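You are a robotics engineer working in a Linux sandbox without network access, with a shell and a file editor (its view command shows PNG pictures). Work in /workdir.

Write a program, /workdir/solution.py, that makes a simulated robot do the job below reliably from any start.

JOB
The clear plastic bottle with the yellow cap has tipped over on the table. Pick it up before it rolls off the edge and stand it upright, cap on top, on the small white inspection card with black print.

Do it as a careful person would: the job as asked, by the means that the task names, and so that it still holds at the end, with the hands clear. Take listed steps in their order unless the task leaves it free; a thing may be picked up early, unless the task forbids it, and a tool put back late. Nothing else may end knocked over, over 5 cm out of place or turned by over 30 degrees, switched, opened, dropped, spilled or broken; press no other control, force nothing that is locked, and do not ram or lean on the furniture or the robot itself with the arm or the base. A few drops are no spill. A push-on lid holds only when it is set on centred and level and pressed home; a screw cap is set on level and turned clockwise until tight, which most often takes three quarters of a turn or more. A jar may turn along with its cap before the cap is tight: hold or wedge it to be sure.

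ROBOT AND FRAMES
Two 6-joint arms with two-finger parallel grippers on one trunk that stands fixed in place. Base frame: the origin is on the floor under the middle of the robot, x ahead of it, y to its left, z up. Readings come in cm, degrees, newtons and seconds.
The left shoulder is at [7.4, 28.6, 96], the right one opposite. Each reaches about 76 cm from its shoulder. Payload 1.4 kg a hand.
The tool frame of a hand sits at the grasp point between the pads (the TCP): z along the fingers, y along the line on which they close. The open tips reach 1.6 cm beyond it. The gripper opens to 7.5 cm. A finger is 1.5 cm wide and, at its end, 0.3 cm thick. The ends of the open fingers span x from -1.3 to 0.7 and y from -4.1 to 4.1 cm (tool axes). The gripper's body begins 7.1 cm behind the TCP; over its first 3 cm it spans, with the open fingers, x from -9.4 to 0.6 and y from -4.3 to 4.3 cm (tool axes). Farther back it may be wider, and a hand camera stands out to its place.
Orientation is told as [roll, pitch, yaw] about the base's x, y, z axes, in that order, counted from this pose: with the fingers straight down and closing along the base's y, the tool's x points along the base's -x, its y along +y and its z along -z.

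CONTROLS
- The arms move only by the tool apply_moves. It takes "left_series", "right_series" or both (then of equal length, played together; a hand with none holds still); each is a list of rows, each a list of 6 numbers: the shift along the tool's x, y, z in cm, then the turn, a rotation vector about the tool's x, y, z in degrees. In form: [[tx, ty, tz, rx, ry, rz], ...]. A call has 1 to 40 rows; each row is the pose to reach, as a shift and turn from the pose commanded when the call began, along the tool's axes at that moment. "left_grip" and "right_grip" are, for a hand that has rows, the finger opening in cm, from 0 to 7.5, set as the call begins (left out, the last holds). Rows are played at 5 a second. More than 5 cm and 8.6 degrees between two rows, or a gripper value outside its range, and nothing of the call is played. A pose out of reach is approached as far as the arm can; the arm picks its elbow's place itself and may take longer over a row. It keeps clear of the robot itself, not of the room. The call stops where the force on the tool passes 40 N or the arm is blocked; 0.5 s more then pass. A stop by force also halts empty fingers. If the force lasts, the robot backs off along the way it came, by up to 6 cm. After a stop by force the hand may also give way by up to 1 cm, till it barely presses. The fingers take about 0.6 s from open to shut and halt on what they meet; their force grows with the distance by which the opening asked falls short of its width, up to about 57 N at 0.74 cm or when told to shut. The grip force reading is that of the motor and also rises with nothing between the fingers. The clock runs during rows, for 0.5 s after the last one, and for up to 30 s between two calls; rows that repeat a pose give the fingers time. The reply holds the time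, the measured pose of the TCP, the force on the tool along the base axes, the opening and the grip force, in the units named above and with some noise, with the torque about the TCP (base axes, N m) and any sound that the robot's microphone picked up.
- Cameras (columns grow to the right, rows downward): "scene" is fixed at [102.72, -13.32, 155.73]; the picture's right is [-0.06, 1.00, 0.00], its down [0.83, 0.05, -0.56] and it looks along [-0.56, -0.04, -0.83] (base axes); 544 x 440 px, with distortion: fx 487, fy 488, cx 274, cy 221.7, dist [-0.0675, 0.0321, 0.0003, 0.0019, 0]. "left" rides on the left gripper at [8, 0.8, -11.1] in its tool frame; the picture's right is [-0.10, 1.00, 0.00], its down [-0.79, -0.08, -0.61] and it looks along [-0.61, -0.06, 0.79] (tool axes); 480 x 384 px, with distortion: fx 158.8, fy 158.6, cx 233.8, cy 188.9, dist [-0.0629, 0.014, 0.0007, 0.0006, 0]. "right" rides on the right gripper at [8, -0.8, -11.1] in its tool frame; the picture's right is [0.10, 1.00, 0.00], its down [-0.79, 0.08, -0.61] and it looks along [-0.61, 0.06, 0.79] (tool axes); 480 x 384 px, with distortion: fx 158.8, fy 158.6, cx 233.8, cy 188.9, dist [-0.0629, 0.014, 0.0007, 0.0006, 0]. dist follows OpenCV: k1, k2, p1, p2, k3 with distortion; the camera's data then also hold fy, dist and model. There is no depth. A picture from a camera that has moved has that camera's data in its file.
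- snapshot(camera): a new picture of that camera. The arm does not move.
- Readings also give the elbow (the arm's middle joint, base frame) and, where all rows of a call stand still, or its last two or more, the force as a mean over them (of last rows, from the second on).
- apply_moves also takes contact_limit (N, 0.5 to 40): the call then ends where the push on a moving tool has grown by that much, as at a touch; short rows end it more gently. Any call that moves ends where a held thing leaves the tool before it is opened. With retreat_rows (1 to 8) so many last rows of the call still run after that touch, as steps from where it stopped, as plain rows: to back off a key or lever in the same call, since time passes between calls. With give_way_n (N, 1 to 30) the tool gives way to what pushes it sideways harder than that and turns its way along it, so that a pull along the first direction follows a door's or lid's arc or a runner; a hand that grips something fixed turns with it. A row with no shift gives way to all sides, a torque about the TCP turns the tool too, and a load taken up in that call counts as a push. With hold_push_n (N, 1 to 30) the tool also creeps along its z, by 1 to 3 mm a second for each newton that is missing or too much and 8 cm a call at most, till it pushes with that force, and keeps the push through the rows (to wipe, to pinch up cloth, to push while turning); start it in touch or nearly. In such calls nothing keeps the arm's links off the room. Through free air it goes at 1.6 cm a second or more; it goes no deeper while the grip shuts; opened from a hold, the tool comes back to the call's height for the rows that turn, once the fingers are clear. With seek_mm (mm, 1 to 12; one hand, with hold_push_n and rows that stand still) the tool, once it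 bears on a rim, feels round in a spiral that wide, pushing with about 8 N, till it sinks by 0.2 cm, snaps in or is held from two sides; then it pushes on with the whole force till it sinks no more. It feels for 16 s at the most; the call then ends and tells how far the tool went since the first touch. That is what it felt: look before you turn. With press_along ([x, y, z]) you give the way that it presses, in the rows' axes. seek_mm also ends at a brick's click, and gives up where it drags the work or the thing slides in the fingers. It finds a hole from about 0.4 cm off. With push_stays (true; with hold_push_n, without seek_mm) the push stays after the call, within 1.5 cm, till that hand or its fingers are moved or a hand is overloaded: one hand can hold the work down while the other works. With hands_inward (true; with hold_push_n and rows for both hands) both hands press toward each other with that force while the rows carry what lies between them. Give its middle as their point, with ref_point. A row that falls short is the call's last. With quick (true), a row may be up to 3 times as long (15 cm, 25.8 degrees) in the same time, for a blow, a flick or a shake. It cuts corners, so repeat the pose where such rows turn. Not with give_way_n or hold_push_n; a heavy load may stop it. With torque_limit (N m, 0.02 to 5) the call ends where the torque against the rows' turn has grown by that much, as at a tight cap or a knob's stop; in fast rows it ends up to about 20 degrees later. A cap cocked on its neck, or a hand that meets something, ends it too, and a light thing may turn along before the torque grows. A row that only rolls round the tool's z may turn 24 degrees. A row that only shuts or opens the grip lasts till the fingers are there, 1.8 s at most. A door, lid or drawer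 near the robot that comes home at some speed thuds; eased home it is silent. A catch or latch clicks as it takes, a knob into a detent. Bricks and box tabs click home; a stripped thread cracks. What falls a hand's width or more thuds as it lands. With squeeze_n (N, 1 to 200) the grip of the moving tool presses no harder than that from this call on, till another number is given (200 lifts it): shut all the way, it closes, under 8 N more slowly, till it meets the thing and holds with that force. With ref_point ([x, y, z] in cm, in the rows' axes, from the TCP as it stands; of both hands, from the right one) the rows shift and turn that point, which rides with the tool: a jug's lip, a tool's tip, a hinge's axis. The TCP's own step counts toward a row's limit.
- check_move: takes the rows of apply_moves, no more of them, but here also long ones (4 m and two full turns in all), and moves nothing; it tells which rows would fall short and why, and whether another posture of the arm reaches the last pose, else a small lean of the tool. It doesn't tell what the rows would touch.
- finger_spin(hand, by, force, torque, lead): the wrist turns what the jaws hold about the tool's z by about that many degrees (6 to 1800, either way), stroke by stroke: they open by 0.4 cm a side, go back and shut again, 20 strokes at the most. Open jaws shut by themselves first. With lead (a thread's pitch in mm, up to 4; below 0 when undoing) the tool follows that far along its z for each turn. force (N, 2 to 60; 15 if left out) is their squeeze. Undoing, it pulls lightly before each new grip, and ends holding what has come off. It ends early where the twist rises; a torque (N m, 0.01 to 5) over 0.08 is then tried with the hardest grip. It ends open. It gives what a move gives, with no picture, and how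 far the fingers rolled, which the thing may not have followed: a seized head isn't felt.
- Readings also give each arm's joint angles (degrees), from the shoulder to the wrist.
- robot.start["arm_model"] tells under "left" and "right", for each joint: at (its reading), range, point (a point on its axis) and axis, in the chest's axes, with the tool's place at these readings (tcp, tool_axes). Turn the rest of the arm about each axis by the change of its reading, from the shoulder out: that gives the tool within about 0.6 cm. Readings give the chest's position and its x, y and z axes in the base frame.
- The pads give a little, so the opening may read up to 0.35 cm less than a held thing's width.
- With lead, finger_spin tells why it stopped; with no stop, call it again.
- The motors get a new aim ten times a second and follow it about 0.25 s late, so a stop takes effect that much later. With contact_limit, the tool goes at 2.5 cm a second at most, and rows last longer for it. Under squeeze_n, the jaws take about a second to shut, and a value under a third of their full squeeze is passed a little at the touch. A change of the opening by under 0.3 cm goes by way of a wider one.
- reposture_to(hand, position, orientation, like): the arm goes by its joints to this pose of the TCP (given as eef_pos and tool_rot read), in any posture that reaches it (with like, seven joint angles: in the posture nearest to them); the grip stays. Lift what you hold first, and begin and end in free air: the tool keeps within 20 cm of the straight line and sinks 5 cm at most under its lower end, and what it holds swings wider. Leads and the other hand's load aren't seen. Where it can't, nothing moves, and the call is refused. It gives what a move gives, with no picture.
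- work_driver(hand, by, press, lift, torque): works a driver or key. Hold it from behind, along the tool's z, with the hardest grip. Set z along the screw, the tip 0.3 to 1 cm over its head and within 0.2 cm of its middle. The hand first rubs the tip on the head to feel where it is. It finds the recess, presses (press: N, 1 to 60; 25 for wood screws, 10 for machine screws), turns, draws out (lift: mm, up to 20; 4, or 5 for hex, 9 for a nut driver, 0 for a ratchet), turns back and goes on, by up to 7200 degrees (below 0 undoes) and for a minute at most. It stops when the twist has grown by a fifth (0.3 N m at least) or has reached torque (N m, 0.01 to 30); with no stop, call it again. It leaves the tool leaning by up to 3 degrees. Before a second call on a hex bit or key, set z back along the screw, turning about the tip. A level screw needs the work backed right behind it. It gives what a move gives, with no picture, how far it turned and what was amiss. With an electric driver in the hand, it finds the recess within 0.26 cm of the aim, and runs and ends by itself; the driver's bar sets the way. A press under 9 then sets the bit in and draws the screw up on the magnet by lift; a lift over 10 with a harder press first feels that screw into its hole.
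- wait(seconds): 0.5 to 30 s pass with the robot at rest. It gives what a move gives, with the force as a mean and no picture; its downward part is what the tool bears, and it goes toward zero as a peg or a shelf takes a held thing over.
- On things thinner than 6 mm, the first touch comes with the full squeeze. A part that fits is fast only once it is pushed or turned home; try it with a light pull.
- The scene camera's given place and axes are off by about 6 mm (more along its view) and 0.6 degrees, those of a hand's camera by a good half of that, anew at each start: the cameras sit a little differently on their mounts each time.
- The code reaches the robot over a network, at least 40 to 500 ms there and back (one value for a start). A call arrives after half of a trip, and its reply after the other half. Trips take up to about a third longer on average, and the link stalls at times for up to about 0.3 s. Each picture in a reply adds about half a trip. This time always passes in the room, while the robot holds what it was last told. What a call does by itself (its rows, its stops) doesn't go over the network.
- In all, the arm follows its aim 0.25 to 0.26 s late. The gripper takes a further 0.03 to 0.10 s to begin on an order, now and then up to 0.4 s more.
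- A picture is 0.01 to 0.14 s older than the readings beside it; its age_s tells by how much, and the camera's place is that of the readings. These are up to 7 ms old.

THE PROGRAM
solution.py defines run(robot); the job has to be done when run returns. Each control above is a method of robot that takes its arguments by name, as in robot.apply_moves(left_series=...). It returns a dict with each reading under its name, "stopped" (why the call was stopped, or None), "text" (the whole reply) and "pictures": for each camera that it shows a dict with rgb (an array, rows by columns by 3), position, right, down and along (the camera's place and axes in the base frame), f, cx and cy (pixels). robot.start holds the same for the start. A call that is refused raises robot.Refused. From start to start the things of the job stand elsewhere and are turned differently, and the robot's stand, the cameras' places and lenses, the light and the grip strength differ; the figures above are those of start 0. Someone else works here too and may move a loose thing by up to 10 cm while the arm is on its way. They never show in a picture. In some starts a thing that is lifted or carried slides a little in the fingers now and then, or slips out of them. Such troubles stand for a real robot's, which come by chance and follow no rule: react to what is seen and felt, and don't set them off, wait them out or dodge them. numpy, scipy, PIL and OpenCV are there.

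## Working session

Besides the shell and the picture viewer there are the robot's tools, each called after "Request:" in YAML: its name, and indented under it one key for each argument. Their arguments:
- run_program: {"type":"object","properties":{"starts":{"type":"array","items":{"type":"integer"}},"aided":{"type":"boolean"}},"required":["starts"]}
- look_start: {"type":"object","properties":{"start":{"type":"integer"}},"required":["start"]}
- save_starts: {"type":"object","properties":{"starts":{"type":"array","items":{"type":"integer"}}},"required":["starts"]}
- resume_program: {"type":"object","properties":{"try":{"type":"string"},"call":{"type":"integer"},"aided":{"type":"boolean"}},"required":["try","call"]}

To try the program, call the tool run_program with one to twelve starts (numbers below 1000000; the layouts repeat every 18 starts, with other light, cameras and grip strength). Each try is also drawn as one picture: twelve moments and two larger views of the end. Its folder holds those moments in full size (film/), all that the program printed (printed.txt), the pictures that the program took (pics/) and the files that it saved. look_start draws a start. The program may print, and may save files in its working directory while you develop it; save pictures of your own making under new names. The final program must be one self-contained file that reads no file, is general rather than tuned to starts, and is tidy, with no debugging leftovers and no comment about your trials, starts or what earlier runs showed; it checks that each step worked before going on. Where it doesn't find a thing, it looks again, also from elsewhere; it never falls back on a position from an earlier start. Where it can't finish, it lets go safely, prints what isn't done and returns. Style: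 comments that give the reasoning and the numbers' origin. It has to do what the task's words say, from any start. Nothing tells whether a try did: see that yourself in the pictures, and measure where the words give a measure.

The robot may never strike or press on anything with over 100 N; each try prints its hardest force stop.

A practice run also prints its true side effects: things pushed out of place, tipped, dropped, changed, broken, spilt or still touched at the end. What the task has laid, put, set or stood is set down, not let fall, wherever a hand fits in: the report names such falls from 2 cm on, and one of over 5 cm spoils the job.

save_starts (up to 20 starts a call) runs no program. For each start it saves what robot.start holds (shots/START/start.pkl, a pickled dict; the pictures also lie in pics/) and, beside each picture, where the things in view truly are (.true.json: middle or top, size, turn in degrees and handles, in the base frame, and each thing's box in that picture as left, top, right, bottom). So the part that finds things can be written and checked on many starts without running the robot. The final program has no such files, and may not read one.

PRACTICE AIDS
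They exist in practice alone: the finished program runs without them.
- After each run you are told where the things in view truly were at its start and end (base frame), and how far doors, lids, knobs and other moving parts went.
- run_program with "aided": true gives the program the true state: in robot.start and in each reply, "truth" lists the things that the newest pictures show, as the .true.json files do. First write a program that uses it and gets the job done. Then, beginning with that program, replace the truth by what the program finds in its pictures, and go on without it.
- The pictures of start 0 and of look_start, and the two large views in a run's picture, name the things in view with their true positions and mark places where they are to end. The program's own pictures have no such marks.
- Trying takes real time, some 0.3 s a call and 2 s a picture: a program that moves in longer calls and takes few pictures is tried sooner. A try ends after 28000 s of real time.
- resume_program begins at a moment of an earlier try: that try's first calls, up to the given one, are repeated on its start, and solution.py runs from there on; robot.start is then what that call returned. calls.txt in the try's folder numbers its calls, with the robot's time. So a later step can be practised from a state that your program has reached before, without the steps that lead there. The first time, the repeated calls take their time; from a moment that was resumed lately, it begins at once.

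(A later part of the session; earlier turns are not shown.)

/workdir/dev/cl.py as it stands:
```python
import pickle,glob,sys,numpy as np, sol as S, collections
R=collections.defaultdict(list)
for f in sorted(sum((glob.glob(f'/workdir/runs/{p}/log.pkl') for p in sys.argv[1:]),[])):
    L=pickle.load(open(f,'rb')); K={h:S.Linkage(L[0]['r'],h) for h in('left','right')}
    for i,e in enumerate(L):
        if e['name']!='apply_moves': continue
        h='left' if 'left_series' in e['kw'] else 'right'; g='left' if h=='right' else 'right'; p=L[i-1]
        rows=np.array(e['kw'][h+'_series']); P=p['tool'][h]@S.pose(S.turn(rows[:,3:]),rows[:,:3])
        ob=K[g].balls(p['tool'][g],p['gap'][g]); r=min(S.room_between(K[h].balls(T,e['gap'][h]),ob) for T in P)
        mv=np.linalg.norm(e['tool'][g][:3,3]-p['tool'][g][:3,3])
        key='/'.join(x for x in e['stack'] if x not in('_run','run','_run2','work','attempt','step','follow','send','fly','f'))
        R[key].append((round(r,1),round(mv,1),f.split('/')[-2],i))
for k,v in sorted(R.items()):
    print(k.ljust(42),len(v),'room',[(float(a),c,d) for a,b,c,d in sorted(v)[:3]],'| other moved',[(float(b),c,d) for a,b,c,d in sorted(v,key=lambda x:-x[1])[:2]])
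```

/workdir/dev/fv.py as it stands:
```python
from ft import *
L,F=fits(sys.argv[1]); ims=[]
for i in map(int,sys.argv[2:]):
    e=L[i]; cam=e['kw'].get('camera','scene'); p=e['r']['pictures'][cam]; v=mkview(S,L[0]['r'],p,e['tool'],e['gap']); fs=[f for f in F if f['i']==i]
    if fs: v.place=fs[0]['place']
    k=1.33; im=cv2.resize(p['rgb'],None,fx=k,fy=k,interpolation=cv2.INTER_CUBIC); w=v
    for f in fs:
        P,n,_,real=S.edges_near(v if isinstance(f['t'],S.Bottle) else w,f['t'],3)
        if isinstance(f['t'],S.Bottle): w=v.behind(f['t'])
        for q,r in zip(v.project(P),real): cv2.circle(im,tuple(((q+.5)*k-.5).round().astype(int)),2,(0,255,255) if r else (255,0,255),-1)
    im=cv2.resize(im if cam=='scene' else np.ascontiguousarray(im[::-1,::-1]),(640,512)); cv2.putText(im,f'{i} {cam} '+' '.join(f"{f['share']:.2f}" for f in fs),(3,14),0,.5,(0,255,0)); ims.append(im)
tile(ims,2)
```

```bash
cd /workdir/dev && python dr.py '024*' && python ho.py '024*' && python ho2.py '024*' && python cl.py '024*' | grep hand_over; python st.py '024*' | sed 's/np.float64//g'; python tl.py 024_start137 22 50; python ft.py 024_start137 22 50 | cut -c1-140;  python tl.py 024_start131 58 100; python ft.py 024_start131 62 100 | cut -c1-140
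```

```text
024_start131    7 l natural [68.3 -7.1 83.4] yaw    1 rise   1 slant  28 padtilt   -6 v_n  -0.6 roll   0.8 along  -1.1
024_start131   19 l natural [68.  -7.  83.7] yaw    3 rise   1 slant  27 padtilt  -10 v_n  -0.3 roll   0.2 along  -1.3
024_start128  |m|m      gyaw  -65 [69.6 -0.7 84.6] tilt 88 push [ 0.4  0.4 -0.1] shut [0.1 0.1 0. ] rel [ 0.   0.  -0.3] in tool [-1.4 -0.4 -1.5] gap 5.49 [ 17.  82.   0.  45. -23.  62.  84.] [-16.8  -6.3   5.9]
024_start131  |m|m      gyaw  -68 [67.4 -5.4 85.6] tilt 82 push [0.2 0.3 0. ] shut [ 0.   0.  -0.2] rel [-0.1  0.  -0.2] in tool [-0.4  1.4 -2.5] gap 5.53 [ 12.  76.   0.  53. -16.  53.  72.] [ 3.2  0.  -0.3]
024_start137  |m|m      gyaw  -64 [66.3  0.1 83.9] tilt 70 push [0. 0. 0.] shut [0.  0.1 0. ] rel [-0.1  0.  -0.2] in tool [-1.2 -0.9 -0.5] gap 5.59 [ 18.  70.   0.  68. -33.  60.  67.] [-9.7 -3.8  1.6]
024_start139  |m|m      gyaw  -50 [ 65.3 -11.4  84.4] tilt 79 push [0.1 0.1 0. ] shut [ 0.   0.  -0.1] rel [-0.3 -0.1 -0.1] in tool [-1.2  0.  -1.7] gap 5.56 [ 4. 77.  0. 44.  8. 32. 50.] [-11.4  -1.6   2.5]
024_start146  |m|m      gyaw  -67 [69.7 -0.6 84.3] tilt 84 push [ 0.  -0.1  0. ] shut [0.  0.1 0. ] rel [-0.2 -0.1 -0.6] in tool [-1.5 -0.5 -0.3] gap 5.63 [ 17.  75.   0.  59. -29.  65.  80.] [-9.4 -3.5  2.6]
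024_start149  |m|m      gyaw  -65 [68.  -6.7 85.7] tilt 74 push [ 0.  -0.1  0. ] shut [-0.1  0.1 -0.1] rel [-0.2 -0.1 -1.2] in tool [-1.   1.6 -2. ] gap 5.7 [ 10.  75.   0.  58. -25.  50.  63.] [-9.3 -2.2  2.8]
024_start150  |m|m      gyaw  -55 [67.3 -9.3 85. ] tilt 79 push [ 0.  -0.1  0. ] shut [ 0.   0.  -0.1] rel [ 0.   0.  -0.1] in tool [-1.  -0.4 -1.3] gap 5.67 [  6.  77.   0.  55. -28.  36.  73.] [-13.   -2.5   5.3]
024_start151  |m|m      gyaw  -66 [70.2 -0.4 86.1] tilt 76 push [0. 0. 0.] shut [0. 0. 0.] rel [ 0.   0.  -0.2] in tool [-1.4 -0.5 -0.3] gap 5.6 [ 16.  78.   0.  56. -42.  62.  73.] [-12.7  -4.7   4.2]
024_start152  |m|m      gyaw  -55 [ 66.8 -11.5  85.6] tilt 71 push [0.  0.  0.1] shut [ 0.   0.1 -0.2] rel [-0.1 -0.1 -0.7] in tool [-1.4 -1.1 -1.2] gap 5.57 [  5.  68.   0.  65. -22.  39.  58.] [-8.5 -0.8  1.7]
024_start153  |m|m      gyaw  -66 [69.5  0.2 86.1] tilt 68 push [-0.1  0.   0. ] shut [0.1 0.  0. ] rel [-0.1  0.  -0.5] in tool [-1.1 -0.6 -0.7] gap 5.52 [ 17.  76.   0.  56. -38.  62.  67.] [-12.9  -5.2   5.7]
024_start128  shares 0.79 0.69 down   7   5 rise  5 cam z 86.6 grip 8.1 push 0.6
024_start131  shares 0.75 0.66 down  13   8 rise 11 cam z 87.0 grip 7.8 push 0.4
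024_start137  shares 0.82 0.63 down  -0  -3 rise 19 cam z 85.2 grip 7.6 push 0.0
024_start139  shares 0.80 0.68 down  12   8 rise 13 cam z 87.3 grip 8.2 push 0.2
024_start146  shares 0.69 0.83 down  10   6 rise  9 cam z 87.5 grip 8.2 push 0.0
024_start149  shares 0.75 0.79 down   4  -2 rise 19 cam z 84.8 grip 7.4 push 0.1
024_start150  shares 0.85 0.74 down   4  -1 rise  9 cam z 85.6 grip 7.9 push 0.0
024_start151  shares 0.86 0.65 down  -8 -12 rise 15 cam z 83.5 grip 8.0 push 0.0
024_start152  shares 0.86 0.77 down   1  -5 rise 20 cam z 86.6 grip 8.1 push 0.0
024_start153  shares 0.90 0.75 down  -7 -12 rise 21 cam z 84.2 grip 8.0 push 0.1
hand_over/clear_away                       10 room [(0.6, '024_start139', 30), (1.6, '024_start128', 28), (1.8, '024_start131', 47)] | other moved [(0.1, '024_start128', 28), (0.1, '024_start131', 47)]
hand_over/clear_away/park/travel           10 room [(5.2, '024_start152', 25), (5.3, '024_start137', 25), (6.1, '024_start139', 31)] | other moved [(0.1, '024_start128', 29), (0.1, '024_start131', 48)]
hand_over/move                             20 room [(0.2, '024_start139', 27), (0.3, '024_start131', 44), (0.7, '024_start149', 22)] | other moved [(0.5, '024_start128', 25), (0.2, '024_start131', 44)]
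hand_over/open                             10 room [(0.8, '024_start131', 46), (0.9, '024_start139', 29), (1.3, '024_start149', 24)] | other moved [(1.2, '024_start149', 24), (0.7, '024_start152', 23)]
hand_over/send_loaded                      79 room [(6.1, '024_start131', 38), (7.1, '024_start146', 16), (7.2, '024_start146', 17)] | other moved [(0.1, '024_start128', 20), (0.0, '024_start128', 9)]
hand_over/send_loaded/make_way/park/travel 6 room [(3.2, '024_start137', 14), (4.9, '024_start152', 14), (6.7, '024_start153', 15)] | other moved [(0.1, '024_start128', 18), (0.0, '024_start137', 14)]
hand_over/shut                             10 room [(0.2, '024_start149', 23), (0.4, '024_start131', 45), (0.4, '024_start139', 28)] | other moved [(0.1, '024_start128', 26), (0.1, '024_start131', 45)]
hand_over/travel                           20 room [(2.8, '024_start137', 12), (4.4, '024_start137', 17), (4.5, '024_start152', 12)] | other moved [(0.2, '024_start128', 21), (0.2, '024_start153', 13)]
024_start128 tilt [0, 0, 3] z [0.0, 2.5, 0.1] swivel [1.8 1.6] share [(0.8), (0.8), (1.0), (1.0)] card n [-2.4  3.5] off [0.1 0.1]
024_start131 tilt [0, 5, 6] z [0.0, 2.3, 0.2] swivel [1.7 1.7] share [(0.84), (0.84), (1.0), (1.0)] card n [3.1 5.3] off [ 0.2 -0.3]
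024_start137 tilt [0, 1, 2] z [0.0, 1.9, 0.1] swivel [0.3 0.1] share [(0.85), (0.85), (0.94), (1.0)] card n [-2.1 -1. ] off [ 0.  -0.1]
024_start139 tilt [0, 3, 3] z [0.0, 2.3, 0.1] swivel [-0.5 -0.7] share [(0.89), (0.89), (0.98), (1.0)] card n [-0.8  2.1] off [-0.2  0.1]
024_start146 tilt [0, 1, 2] z [0.0, 2.6, 0.1] swivel [3.1 0.2] share [(0.82), (0.79), (1.0), (1.0)] card n [-2.2  3.2] off [ 0.5 -0.1]
024_start149 tilt [0, 2, 3] z [0.0, 2.7, 0.1] swivel [-0.2 -0.5] share [(0.9), (0.9), (1.0), (1.0)] card n [3.4 5.4] off [ 0.1 -0.1]
024_start150 tilt [0, 4, 4] z [0.0, 1.9, 0.1] swivel [-0.1 -0. ] share [(0.81), (0.83), (1.0), (1.0)] card n [-0.5 -1.4] off [0.2 0.2]
024_start151 tilt [0, 3, 6] z [0.0, 2.4, 0.2] swivel [2.6 2.5] share [(0.78), (0.78), (1.0), (1.0)] card n [-1.6  1. ] off [0.5 0.2]
024_start152 tilt [0, 4, 4] z [0.0, 1.2, 0.1] swivel [0.7 1. ] share [(0.94), (0.91), (0.91), (1.0)] card n [-4.6  0.6] off [1.2 0.1]
024_start153 tilt [0, 4, 5] z [0.0, 2.1, 0.2] swivel [8. 0.] share [(0.72), (0.74), (1.0), (1.0)] card n [-1.3 -0.1] off [0.4 0.2]
22 step/step/hand_over/shut r 47.6 4 [65.7  1.5 84.4] gap 5.59 ([66.3, 0.2, 83.9], -146.0, 70) [-1.1 -0.9 -0.4]   
23 step/step/hand_over/open l 48.8 2 [64.6  3.8 83.4] gap 7.5 ([66.2, 0.2, 83.7], -146.0, 71) [-2.2 -0.1  3.3]   
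24 step/step/hand_over/clear_away l 50.7 5 [62.1  9.3 86.9] gap 7.5 ([66.2, 0.2, 83.7], -146.0, 71) [-2.1 -0.3 10.3]   
25 step/step/hand_over/clear_away/park/travel/fly l 54.7 16 [ 34.   30.  100.2] gap 7.5 ([66.2, 0.2, 83.6], -146.0, 71) [-26.6 -29.9  24.5]   
26 step/step/stand/send_loaded r 56.8 6 [66.2  1.1 86.1] gap 5.59 ([66.6, -0.2, 85.6], -145.0, 61) [-0.9 -1.1 -0.5]   
27 step/step/stand/send_loaded r 58.9 6 [65.8  0.3 87.1] gap 5.59 ([66.1, -0.9, 86.8], -141.0, 44) [-0.5 -1.1 -0.4]   
28 step/step/stand/send_loaded r 60.9 6 [65.6 -0.4 87.9] gap 5.59 ([65.6, -1.3, 87.8], -140.0, 26) [-0.1 -0.8 -0.4]   
29 step/step/stand/send_loaded r 62.8 5 [65.4 -0.9 87.9] gap 5.59 ([65.2, -1.6, 87.9], -139.0, 12) [ 0.1 -0.5 -0.4]   
30 step/step/stand/send_loaded r 64.6 5 [65.1 -1.3 88. ] gap 5.59 ([64.8, -1.8, 88.1], -139.0, 5) [ 0.1 -0.4 -0.4]   
31 step/step/stand/aim_at_card/look snapshot ['right']  
32 step/step/stand/find_card_again/look snapshot ['right']  
33 step/step/look snapshot ['right']  
34 step/step/stand/send_loaded r 69.4 6 [67.5 -1.5 87.7] gap 5.59 ([67.1, -1.7, 87.9], -139.0, 4) [ 0.  -0.1 -0.5]   
35 step/step/stand/send_loaded r 71.4 6 [70.  -1.6 87.6] gap 5.59 ([69.6, -1.7, 87.7], -139.0, 2) [ 0.1  0.1 -0.4]   
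36 step/step/stand/aim_at_card/look snapshot ['right']  
37 step/step/stand/move/fly r 74.1 4 [72.1 -3.5 87. ] gap 5.59 ([71.7, -3.6, 87.1], -139.0, 1) [ 0.1  0.  -0.4]   
38 step/step/stand/move/fly r 75.7 4 [74.4 -5.2 86.8] gap 5.58 ([74.0, -5.3, 86.9], -139.0, 1) [ 0.1  0.1 -0.4]   
39 step/step/stand/aim_at_card/look snapshot ['right']  
40 step/step/stand/touch_down/touch_down r 78.8 6 [74.5 -5.3 85. ] gap 5.58 ([74.1, -5.4, 85.1], -139.0, 2) [ 0.1  0.  -0.4]   
41 step/step/stand/touch_down/touch_down r 80.3 3 [74.8 -5.2 85.1] gap 5.58 ([74.3, -5.3, 85.1], -139.0, 3) [ 0.1  0.1 -0.5]  card->[74.8, -5.2, 76.1]  
42 step/step/stand/touch_down/touch_down r 81.3 1 [74.6 -5.3 85.1] gap 5.58 ([74.2, -5.4, 85.1], -139.0, 2) [ 0.2  0.1 -0.4]  card->[74.5, -5.3, 76.1]  
43 step/step/stand/let_go/open r 83.0 2 [74.5 -5.3 84.9] gap 7.47 ([74.5, -5.4, 85.0], -139.0, 0) [-0.1 -0.1 -0.1]   
44 step/step/stand/let_go/look snapshot ['right']  
45 step/step/stand/let_go r 86.9 12 [63.9 -9.1 88.8] gap 7.47 ([74.5, -5.4, 85.0], -139.0, 0) [-0.  -0.1 11.8]   
46 step/step/stand/look snapshot ['right']  
47 step/step/stand/clear_away r 89.5 5 [ 57.8 -11.3  91.2] gap 7.47 ([74.5, -5.4, 85.0], -139.0, 0) [ 0.2 -0.1 18.8]   
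48 step/step/stand/clear_away/park/travel/fly r 93.0 13 [ 33.9 -30.2 100.5] gap 7.47 ([74.5, -5.4, 85.0], -139.0, 0) [-34.8  25.   25.8]   
49 step/step/stand/still_stands/look snapshot ['scene']  
31 right see_load/fit_bottle 0.88 [64.33 -1.54 80.44] [0.05 0.03 1.  ] from [65.26 -1.26 80.02] mount [ 0.1 -0.2  0. ]
31 right see_load/fit_bottle 0.88 [64.31 -1.54 80.45] [0.06 0.03 1.  ] from [65.26 -1.26 80.02] mount [ 0.1 -0.2  0. ]
31 right see_load/fit_bottle 0.88 [64.3  -1.55 80.45] [0.06 0.03 1.  ] from [65.26 -1.26 80.02] mount [ 0.1 -0.2  0. ]
31 right see_load/fit_bottle 0.88 [64.35 -1.53 80.43] [0.05 0.03 1.  ] from [65.25 -1.26 78.52] mount [ 0.1 -0.2  0. ]
31 right see_load/fit_bottle 0.5 [64.84 -1.4  78.5 ] [-0.05 -0.01  1.  ] from [65.25 -1.27 77.02] mount [ 0.1 -0.2  0. ]
31 right stand/aim_at_card 0.7 [75.26 -4.74 77.61] [-0.06 -0.01  1.  ] from [73.32 -5.82 76.2 ] mount [ 0.1 -0.2  0. ]
32 right locate_card/find_card 0.84 [78.28 -4.99 76.42] [-0.12  0.01  0.99] from [79.  -5.  76.2] mount [ 0.1 -0.2  0. ]
33 right see_load/fit_bottle 0.9 [64.29 -1.56 80.46] [0.06 0.03 1.  ] from [64.33 -1.54 80.44] mount [ 0.1 -0.2  0. ]
33 right see_load/fit_bottle 0.88 [64.29 -1.56 80.46] [0.06 0.03 1.  ] from [64.33 -1.54 80.44] mount [ 0.1 -0.2  0. ]
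33 right see_load/fit_bottle 0.9 [64.29 -1.56 80.46] [0.06 0.03 1.  ] from [64.33 -1.54 80.44] mount [ 0.1 -0.2  0. ]
33 right see_load/fit_bottle 0.88 [64.31 -1.55 80.45] [0.06 0.03 1.  ] from [64.25 -1.58 78.94] mount [ 0.1 -0.2  0. ]
33 right see_load/fit_bottle 0.88 [64.34 -1.54 80.43] [0.05 0.03 1.  ] from [64.17 -1.62 77.45] mount [ 0.1 -0.2  0. ]
36 right see_load/fit_bottle 0.84 [69.64 -1.65 80.  ] [0.01 0.   1.  ] from [69.61 -1.68 80.05] mount [ 0.1 -0.2  0. ]
36 right see_load/fit_bottle 0.86 [69.65 -1.65 80.  ] [0.01 0.   1.  ] from [69.61 -1.68 80.05] mount [ 0.1 -0.2  0. ]
36 right see_load/fit_bottle 0.82 [69.64 -1.65 80.  ] [0.01 0.   1.  ] from [69.61 -1.68 80.05] mount [ 0.1 -0.2  0. ]
36 right see_load/fit_bottle 0.84 [69.68 -1.64 79.99] [0.01 0.   1.  ] from [69.6  -1.68 78.55] mount [ 0.1 -0.2  0. ]
36 right see_load/fit_bottle 0.82 [69.72 -1.63 79.97] [0. 0. 1.] from [69.59 -1.69 77.05] mount [ 0.1 -0.2  0. ]
36 right stand/aim_at_card 0.94 [74.64 -5.04 77.7 ] [-0.04 -0.02  1.  ] from [78.28 -4.99 76.2 ] mount [ 0.1 -0.2  0. ]
39 right see_load/fit_bottle 0.9 [74.45 -5.16 79.38] [-0.03 -0.01  1.  ] from [74.44 -5.12 79.18] mount [ 0.1 -0.2  0. ]
39 right see_load/fit_bottle 0.9 [74.44 -5.17 79.38] [-0.03 -0.01  1.  ] from [74.44 -5.12 79.18] mount [ 0.1 -0.2  0. ]
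39 right see_load/fit_bottle 0.9 [74.43 -5.17 79.38] [-0.03 -0.01  1.  ] from [74.44 -5.12 79.18] mount [ 0.1 -0.2  0. ]
39 right see_load/fit_bottle 0.85 [74.47 -5.15 79.36] [-0.03 -0.01  1.  ] from [74.5  -5.1  77.68] mount [ 0.1 -0.2  0. ]
39 right see_load/fit_bottle 0.85 [74.5  -5.14 79.35] [-0.03 -0.01  1.  ] from [74.55 -5.08 76.19] mount [ 0.1 -0.2  0. ]
39 right stand/aim_at_card 1.0 [74.63 -5.25 77.66] [-0.04 -0.02  1.  ] from [74.64 -5.04 77.7 ] mount [ 0.1 -0.2  0. ]
44 right let_go/fit_bottle 0.73 [74.82 -5.16 77.39] [-0.03 -0.02  1.  ] from [74.71 -5.17 77.69] mount [ 0.1 -0.3 -0. ]
46 right stand/fit_bottle 0.97 [75.12 -4.96 77.78] [-0.03 -0.01  1.  ] from [74.82 -5.16 77.39] mount [ 0.1 -0.3  0. ]
46 right step/stand 0.94 [74.18 -5.39 78.  ] [-0.04 -0.02  1.  ] from [74.63 -5.25 77.66] mount [ 0.1 -0.3  0. ]
49 scene still_stands/fit_bottle 1.0 [73.69 -5.52 75.74] [0.01 0.01 1.  ] from [75.12 -4.96 76.  ] mount [0. 0. 0.]
49 scene locate_card/find_card 1.0 [72.95 -6.12 77.09] [-0.03 -0.02  1.  ] from [74.63 -5.25 77.66] mount [0. 0. 0.]
58 step/step/look snapshot ['right']  
59 step/step/put_down/send_loaded r 103.2 5 [ 66.3 -14.3  87. ] gap 5.33 ([63.5, -13.5, 89.6], 176.0, 9) [-1.6 -0.1 -3.5]   
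60 step/step/put_down/send_loaded r 104.7 4 [ 65.4 -14.   86.7] gap 5.33 ([62.3, -13.2, 89.1], 176.0, 11) [-1.7 -0.3 -3.6]   
61 step/step/put_down/touch_down/touch_down r 106.3 5 [ 65.2 -14.1  84.9] gap 5.33 ([62.2, -13.2, 87.3], 176.0, 11) [-1.7 -0.2 -3.6]   
62 step/step/put_down/touch_down/touch_down r 107.9 5 [ 65.  -14.1  82.9] gap 5.33 ([62.0, -13.3, 85.3], 176.0, 10) [-1.7 -0.3 -3.5]   
63 step/step/put_down/touch_down/touch_down r 108.7 1 [ 65.3 -13.9  82.8] gap 5.33 ([62.2, -13.1, 85.2], 177.0, 11) [-1.7 -0.2 -3.6]   
64 step/step/put_down/touch_down/touch_down r 109.7 2 [ 65.3 -14.   82.7] gap 5.33 ([62.3, -13.1, 85.0], 176.0, 11) [-1.7 -0.2 -3.6]   
65 step/step/put_down/touch_down/touch_down r 111.1 4 [ 65.3 -13.8  82.7] gap 5.33 ([62.3, -13.0, 85.1], 177.0, 11) [-1.7 -0.2 -3.6]   
66 step/step/put_down/touch_down/touch_down r 112.1 2 [ 65.3 -14.1  82.7] gap 5.33 ([62.2, -13.0, 85.0], 176.0, 11) [-1.6 -0.  -3.7]   
67 step/step/put_down/let_go/open r 113.1 2 [ 65.3 -14.   82.7] gap 7.47 ([63.6, -12.5, 84.9], 177.0, 2) [-1.7  0.9 -2.5]   
68 step/step/put_down/let_go/look snapshot ['right']  
69 step/step/put_down/let_go r 116.9 14 [54.5 -9.3 85.5] gap 7.47 ([63.8, -12.2, 84.8], 177.0, 0) [-1.3  0.5  9.6]   
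70 step/step/put_down/park/travel/fly r 120.8 16 [ 34.  -30.1  99.8] gap 7.47 ([63.8, -12.2, 84.8], 177.0, 0) [-25.1  17.9  22. ]   
71 step/step/survey/survey/overviews/look snapshot ['scene']  
72 step/step/pick/send_free/travel/fly r 124.9 11 [ 55.8 -15.7  94.1] gap 7.47 ([63.8, -12.2, 84.8], 177.0, 0) [ 4.8  1.1 11.8]   
73 step/step/pick/look snapshot ['right']  
74 step/step/pick/move/fly r 127.5 8 [ 59.1 -14.5  84.1] gap 7.47 ([63.8, -12.2, 84.8], 177.0, 0) [-3.1  0.8  4.1]   
75 step/step/pick/look snapshot ['right']  
76 step/step/pick/move/fly r 129.8 7 [ 64.4 -12.5  81.7] gap 7.47 ([63.8, -12.2, 84.8], 177.0, 0) [-2.5  0.2 -1.9]   
77 step/step/pick/shut r 131.4 4 [ 64.3 -12.4  81.7] gap 5.57 ([63.8, -12.2, 84.8], 177.0, 0) [-2.5  0.1 -1.9]   
78 step/step/pick r 133.0 5 [ 64.5 -12.4  84.8] gap 5.57 ([63.8, -12.2, 87.8], 177.0, 1) [-2.4  0.2 -2. ]   
79 step/step/stand/send_loaded r 134.7 5 [ 63.9 -13.2  86.8] gap 5.57 ([63.2, -12.7, 89.9], 175.0, 0) [-2.5  0.4 -2. ]   
80 step/step/stand/send_loaded r 136.3 5 [ 62.7 -15.1  86.8] gap 5.57 ([61.9, -14.7, 89.9], 170.0, 3) [-2.4  0.5 -2. ]   
81 step/step/stand/send_loaded r 137.9 5 [ 61.4 -17.2  87.2] gap 5.57 ([60.6, -16.9, 90.4], 164.0, 6) [-2.6  0.4 -2.1]   
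82 step/step/stand/aim_at_card/look snapshot ['right']  
83 step/step/stand/move/fly r 140.3 5 [ 62.8 -20.4  85.9] gap 5.57 ([62.0, -20.1, 89.2], 164.0, 5) [-2.6  0.3 -2.1]   
84 step/step/stand/move/fly r 141.7 4 [ 63.9 -23.1  85.1] gap 5.52 ([63.1, -22.8, 88.2], 166.0, 4) [-2.5  0.2 -2.1]   
85 step/step/stand/move/fly r 143.1 4 [ 65.2 -25.9  84.5] gap 5.52 ([64.3, -25.5, 87.3], 166.0, 5) [-2.2  0.2 -2. ]   
86 step/step/stand/aim_at_card/look snapshot ['right']  
87 step/step/stand/touch_down/touch_down r 145.2 4 [ 64.9 -25.7  82.8] gap 5.52 ([64.1, -25.5, 85.6], 166.0, 4) [-2.2  0.  -1.9]   
88 step/step/stand/touch_down/touch_down r 146.4 3 [ 65.1 -25.5  82.3] gap 5.52 ([64.3, -25.4, 85.2], 167.0, 6) [-2.3 -0.  -1.9]   
89 step/step/stand/touch_down/touch_down r 147.6 3 [ 65.5 -25.6  82.3] gap 5.52 ([64.6, -25.5, 85.2], 166.0, 7) [-2.3 -0.  -1.9]   
90 step/step/stand/touch_down/touch_down r 148.6 2 [ 65.2 -25.5  82.3] gap 5.52 ([64.4, -25.5, 85.2], 166.0, 6) [-2.3 -0.1 -1.9]  card->[65.2, -25.1, 76.1]  
91 step/step/stand/let_go/open r 149.7 2 [ 65.2 -25.6  82.3] gap 7.5 ([65.4, -25.4, 85.0], 166.0, 0) [-2.5 -0.1 -0.9]   
92 step/step/stand/let_go/look snapshot ['right']  
93 step/step/stand/let_go r 153.0 12 [ 54.3 -26.2  87.4] gap 7.5 ([65.4, -25.4, 85.0], 166.0, 0) [-2.2  0.1 11.2]   
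94 step/step/stand/look snapshot ['right']  
95 step/step/stand/clear_away r 155.2 5 [ 48.  -26.6  90.5] gap 7.5 ([65.4, -25.4, 85.0], 166.0, 0) [-1.6  0.2 18.2]   
96 step/step/stand/clear_away/park/travel/fly r 158.2 12 [ 34.  -29.9  99.9] gap 7.5 ([65.4, -25.4, 85.0], 166.0, 0) [-26.7   4.6  22.2]   
97 step/step/stand/still_stands/look snapshot ['scene']  
68 right let_go/fit_bottle 0.62 [ 64.01 -13.4   74.47] [0.08 0.05 1.  ] from [ 63.87 -13.61  74.75] mount [ 0.2  0.1 -0.4]
71 scene find_bottle/fit_bottle 1.0 [ 64.39 -13.07  75.58] [-0.01  0.    1.  ] from [ 64. -13.  76.] mount [0. 0. 0.]
71 scene find_bottle/fit_bottle 0.77 [ 66.46 -10.99  78.69] [-0.72 -0.7  -0.01] from [ 65.83 -11.17  78.9 ] mount [0. 0. 0.]
71 scene locate_card/find_card 1.0 [ 66.05 -25.84  76.21] [-0.  0.  1.] from [ 66.  -26.   76.2] mount [0. 0. 0.]
73 right pick/fit_bottle 0.95 [ 63.68 -13.74  73.8 ] [0.04 0.09 1.  ] from [ 64.39 -13.07  76.  ] mount [ 0.2  0.1 -0.4]
75 right pick/fit_bottle 0.87 [ 63.92 -13.1   74.  ] [0.05 0.09 0.99] from [ 63.68 -13.74  73.8 ] mount [ 0.2  0.1 -0.4]
82 right see_load/fit_bottle 0.81 [ 61.62 -17.27  79.78] [0.06 0.01 1.  ] from [ 61.28 -17.25  79.47] mount [ 0.2  0.1 -0.4]
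82 right see_load/fit_bottle 0.75 [ 61.5 -17.3  79.8] [0.08 0.01 1.  ] from [ 61.28 -17.25  79.47] mount [ 0.2  0.1 -0.4]
82 right see_load/fit_bottle 0.75 [ 61.52 -17.3   79.79] [0.08 0.01 1.  ] from [ 61.28 -17.25  79.47] mount [ 0.2  0.1 -0.4]
82 right see_load/fit_bottle 0.77 [ 61.59 -17.29  79.77] [0.07 0.01 1.  ] from [ 61.27 -17.25  77.97] mount [ 0.2  0.1 -0.4]
82 right see_load/fit_bottle 0.79 [ 61.66 -17.27  79.75] [0.06 0.01 1.  ] from [ 61.26 -17.26  76.47] mount [ 0.2  0.1 -0.4]
82 right stand/aim_at_card 1.0 [ 65.67 -26.45  75.37] [0.04 0.09 0.99] from [ 66.05 -25.84  76.2 ] mount [ 0.2  0.1 -0.4]
86 right see_load/fit_bottle 0.84 [ 65.28 -26.63  76.86] [0.07 0.1  0.99] from [ 65.59 -26.53  77.1 ] mount [ 0.2  0.1 -0.4]
86 right see_load/fit_bottle 0.84 [ 65.25 -26.63  76.86] [0.07 0.1  0.99] from [ 65.59 -26.53  77.1 ] mount [ 0.2  0.1 -0.4]
86 right see_load/fit_bottle 0.84 [ 65.25 -26.64  76.86] [0.07 0.1  0.99] from [ 65.59 -26.53  77.1 ] mount [ 0.2  0.1 -0.4]
86 right see_load/fit_bottle 0.84 [ 65.28 -26.63  76.85] [0.07 0.1  0.99] from [ 65.53 -26.67  75.61] mount [ 0.2  0.1 -0.4]
86 right see_load/fit_bottle 0.84 [ 65.29 -26.64  76.83] [0.07 0.1  0.99] from [ 65.47 -26.8   74.12] mount [ 0.2  0.1 -0.4]
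86 right stand/aim_at_card 1.0 [ 65.36 -26.28  74.75] [0.05 0.09 0.99] from [ 65.67 -26.45  75.37] mount [ 0.2  0.1 -0.4]
92 right let_go/fit_bottle 0.81 [ 65.63 -26.19  74.58] [0.11 0.09 0.99] from [ 65.47 -26.21  74.68] mount [ 0.2  0.2 -0.4]
94 right stand/fit_bottle 0.82 [ 65.3  -26.13  73.88] [0.1  0.09 0.99] from [ 65.63 -26.19  74.58] mount [ 0.2  0.2 -0.4]
94 right step/stand 1.0 [ 64.38 -25.85  74.23] [0.05 0.1  0.99] from [ 65.36 -26.28  74.75] mount [ 0.2  0.2 -0.4]
97 scene still_stands/fit_bottle 0.98 [ 66.1  -26.17  75.89] [-0.01 -0.    1.  ] from [ 65.3  -26.13  76.  ] mount [0. 0. 0.]
97 scene locate_card/find_card 0.91 [ 65.29 -26.82  75.1 ] [0.05 0.08 1.  ] from [ 65.36 -26.28  74.75] mount [0. 0. 0.]
```

```bash
cd /workdir/dev && python tl.py 024_start131 48 58; python fv.py 024_start137 31 32 36 39
```

```text
48 step/step/hand_over/clear_away/park/travel/fly l 88.6 17 [ 33.9  29.9 100.3] gap 7.49 ([67.4, -5.1, 85.1], -152.0, 83) [-28.2 -35.   23.7]   
49 step/step/stand/send_loaded r 90.5 6 [67.9 -5.5 84.7] gap 5.46 ([66.6, -6.9, 86.8], -152.0, 72) [-0.3  1.1 -2.6]   
50 step/step/stand/send_loaded r 92.4 6 [67.  -8.6 86.4] gap 5.4 ([65.1, -10.0, 89.1], -151.0, 56) [-0.7  1.  -3.4]   
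51 step/step/look snapshot ['right']  
52 step/step/stand/send_loaded r 94.8 6 [ 66.8 -10.4  86.5] gap 5.4 ([64.9, -11.4, 89.3], -160.0, 44) [-1.1  0.7 -3.3]   
53 step/step/stand/send_loaded r 96.6 6 [ 66.7 -12.   87.1] gap 5.4 ([64.5, -12.2, 90.0], -170.0, 30) [-1.3  0.5 -3.4]   
54 step/step/stand/send_loaded r 98.2 5 [ 66.5 -13.4  87.3] gap 5.33 ([64.0, -13.1, 90.2], -177.0, 18) [-1.4  0.1 -3.6]   
55 step/step/stand/send_loaded r 99.9 5 [ 66.5 -14.6  87.3] gap 5.33 ([63.9, -13.8, 90.0], 176.0, 9) [-1.4 -0.1 -3.5]   
56 step/step/stand/aim_at_card/look snapshot ['right']  
57 step/step/stand/find_card_again/look snapshot ['right']  
58 step/step/look snapshot ['right']  
```

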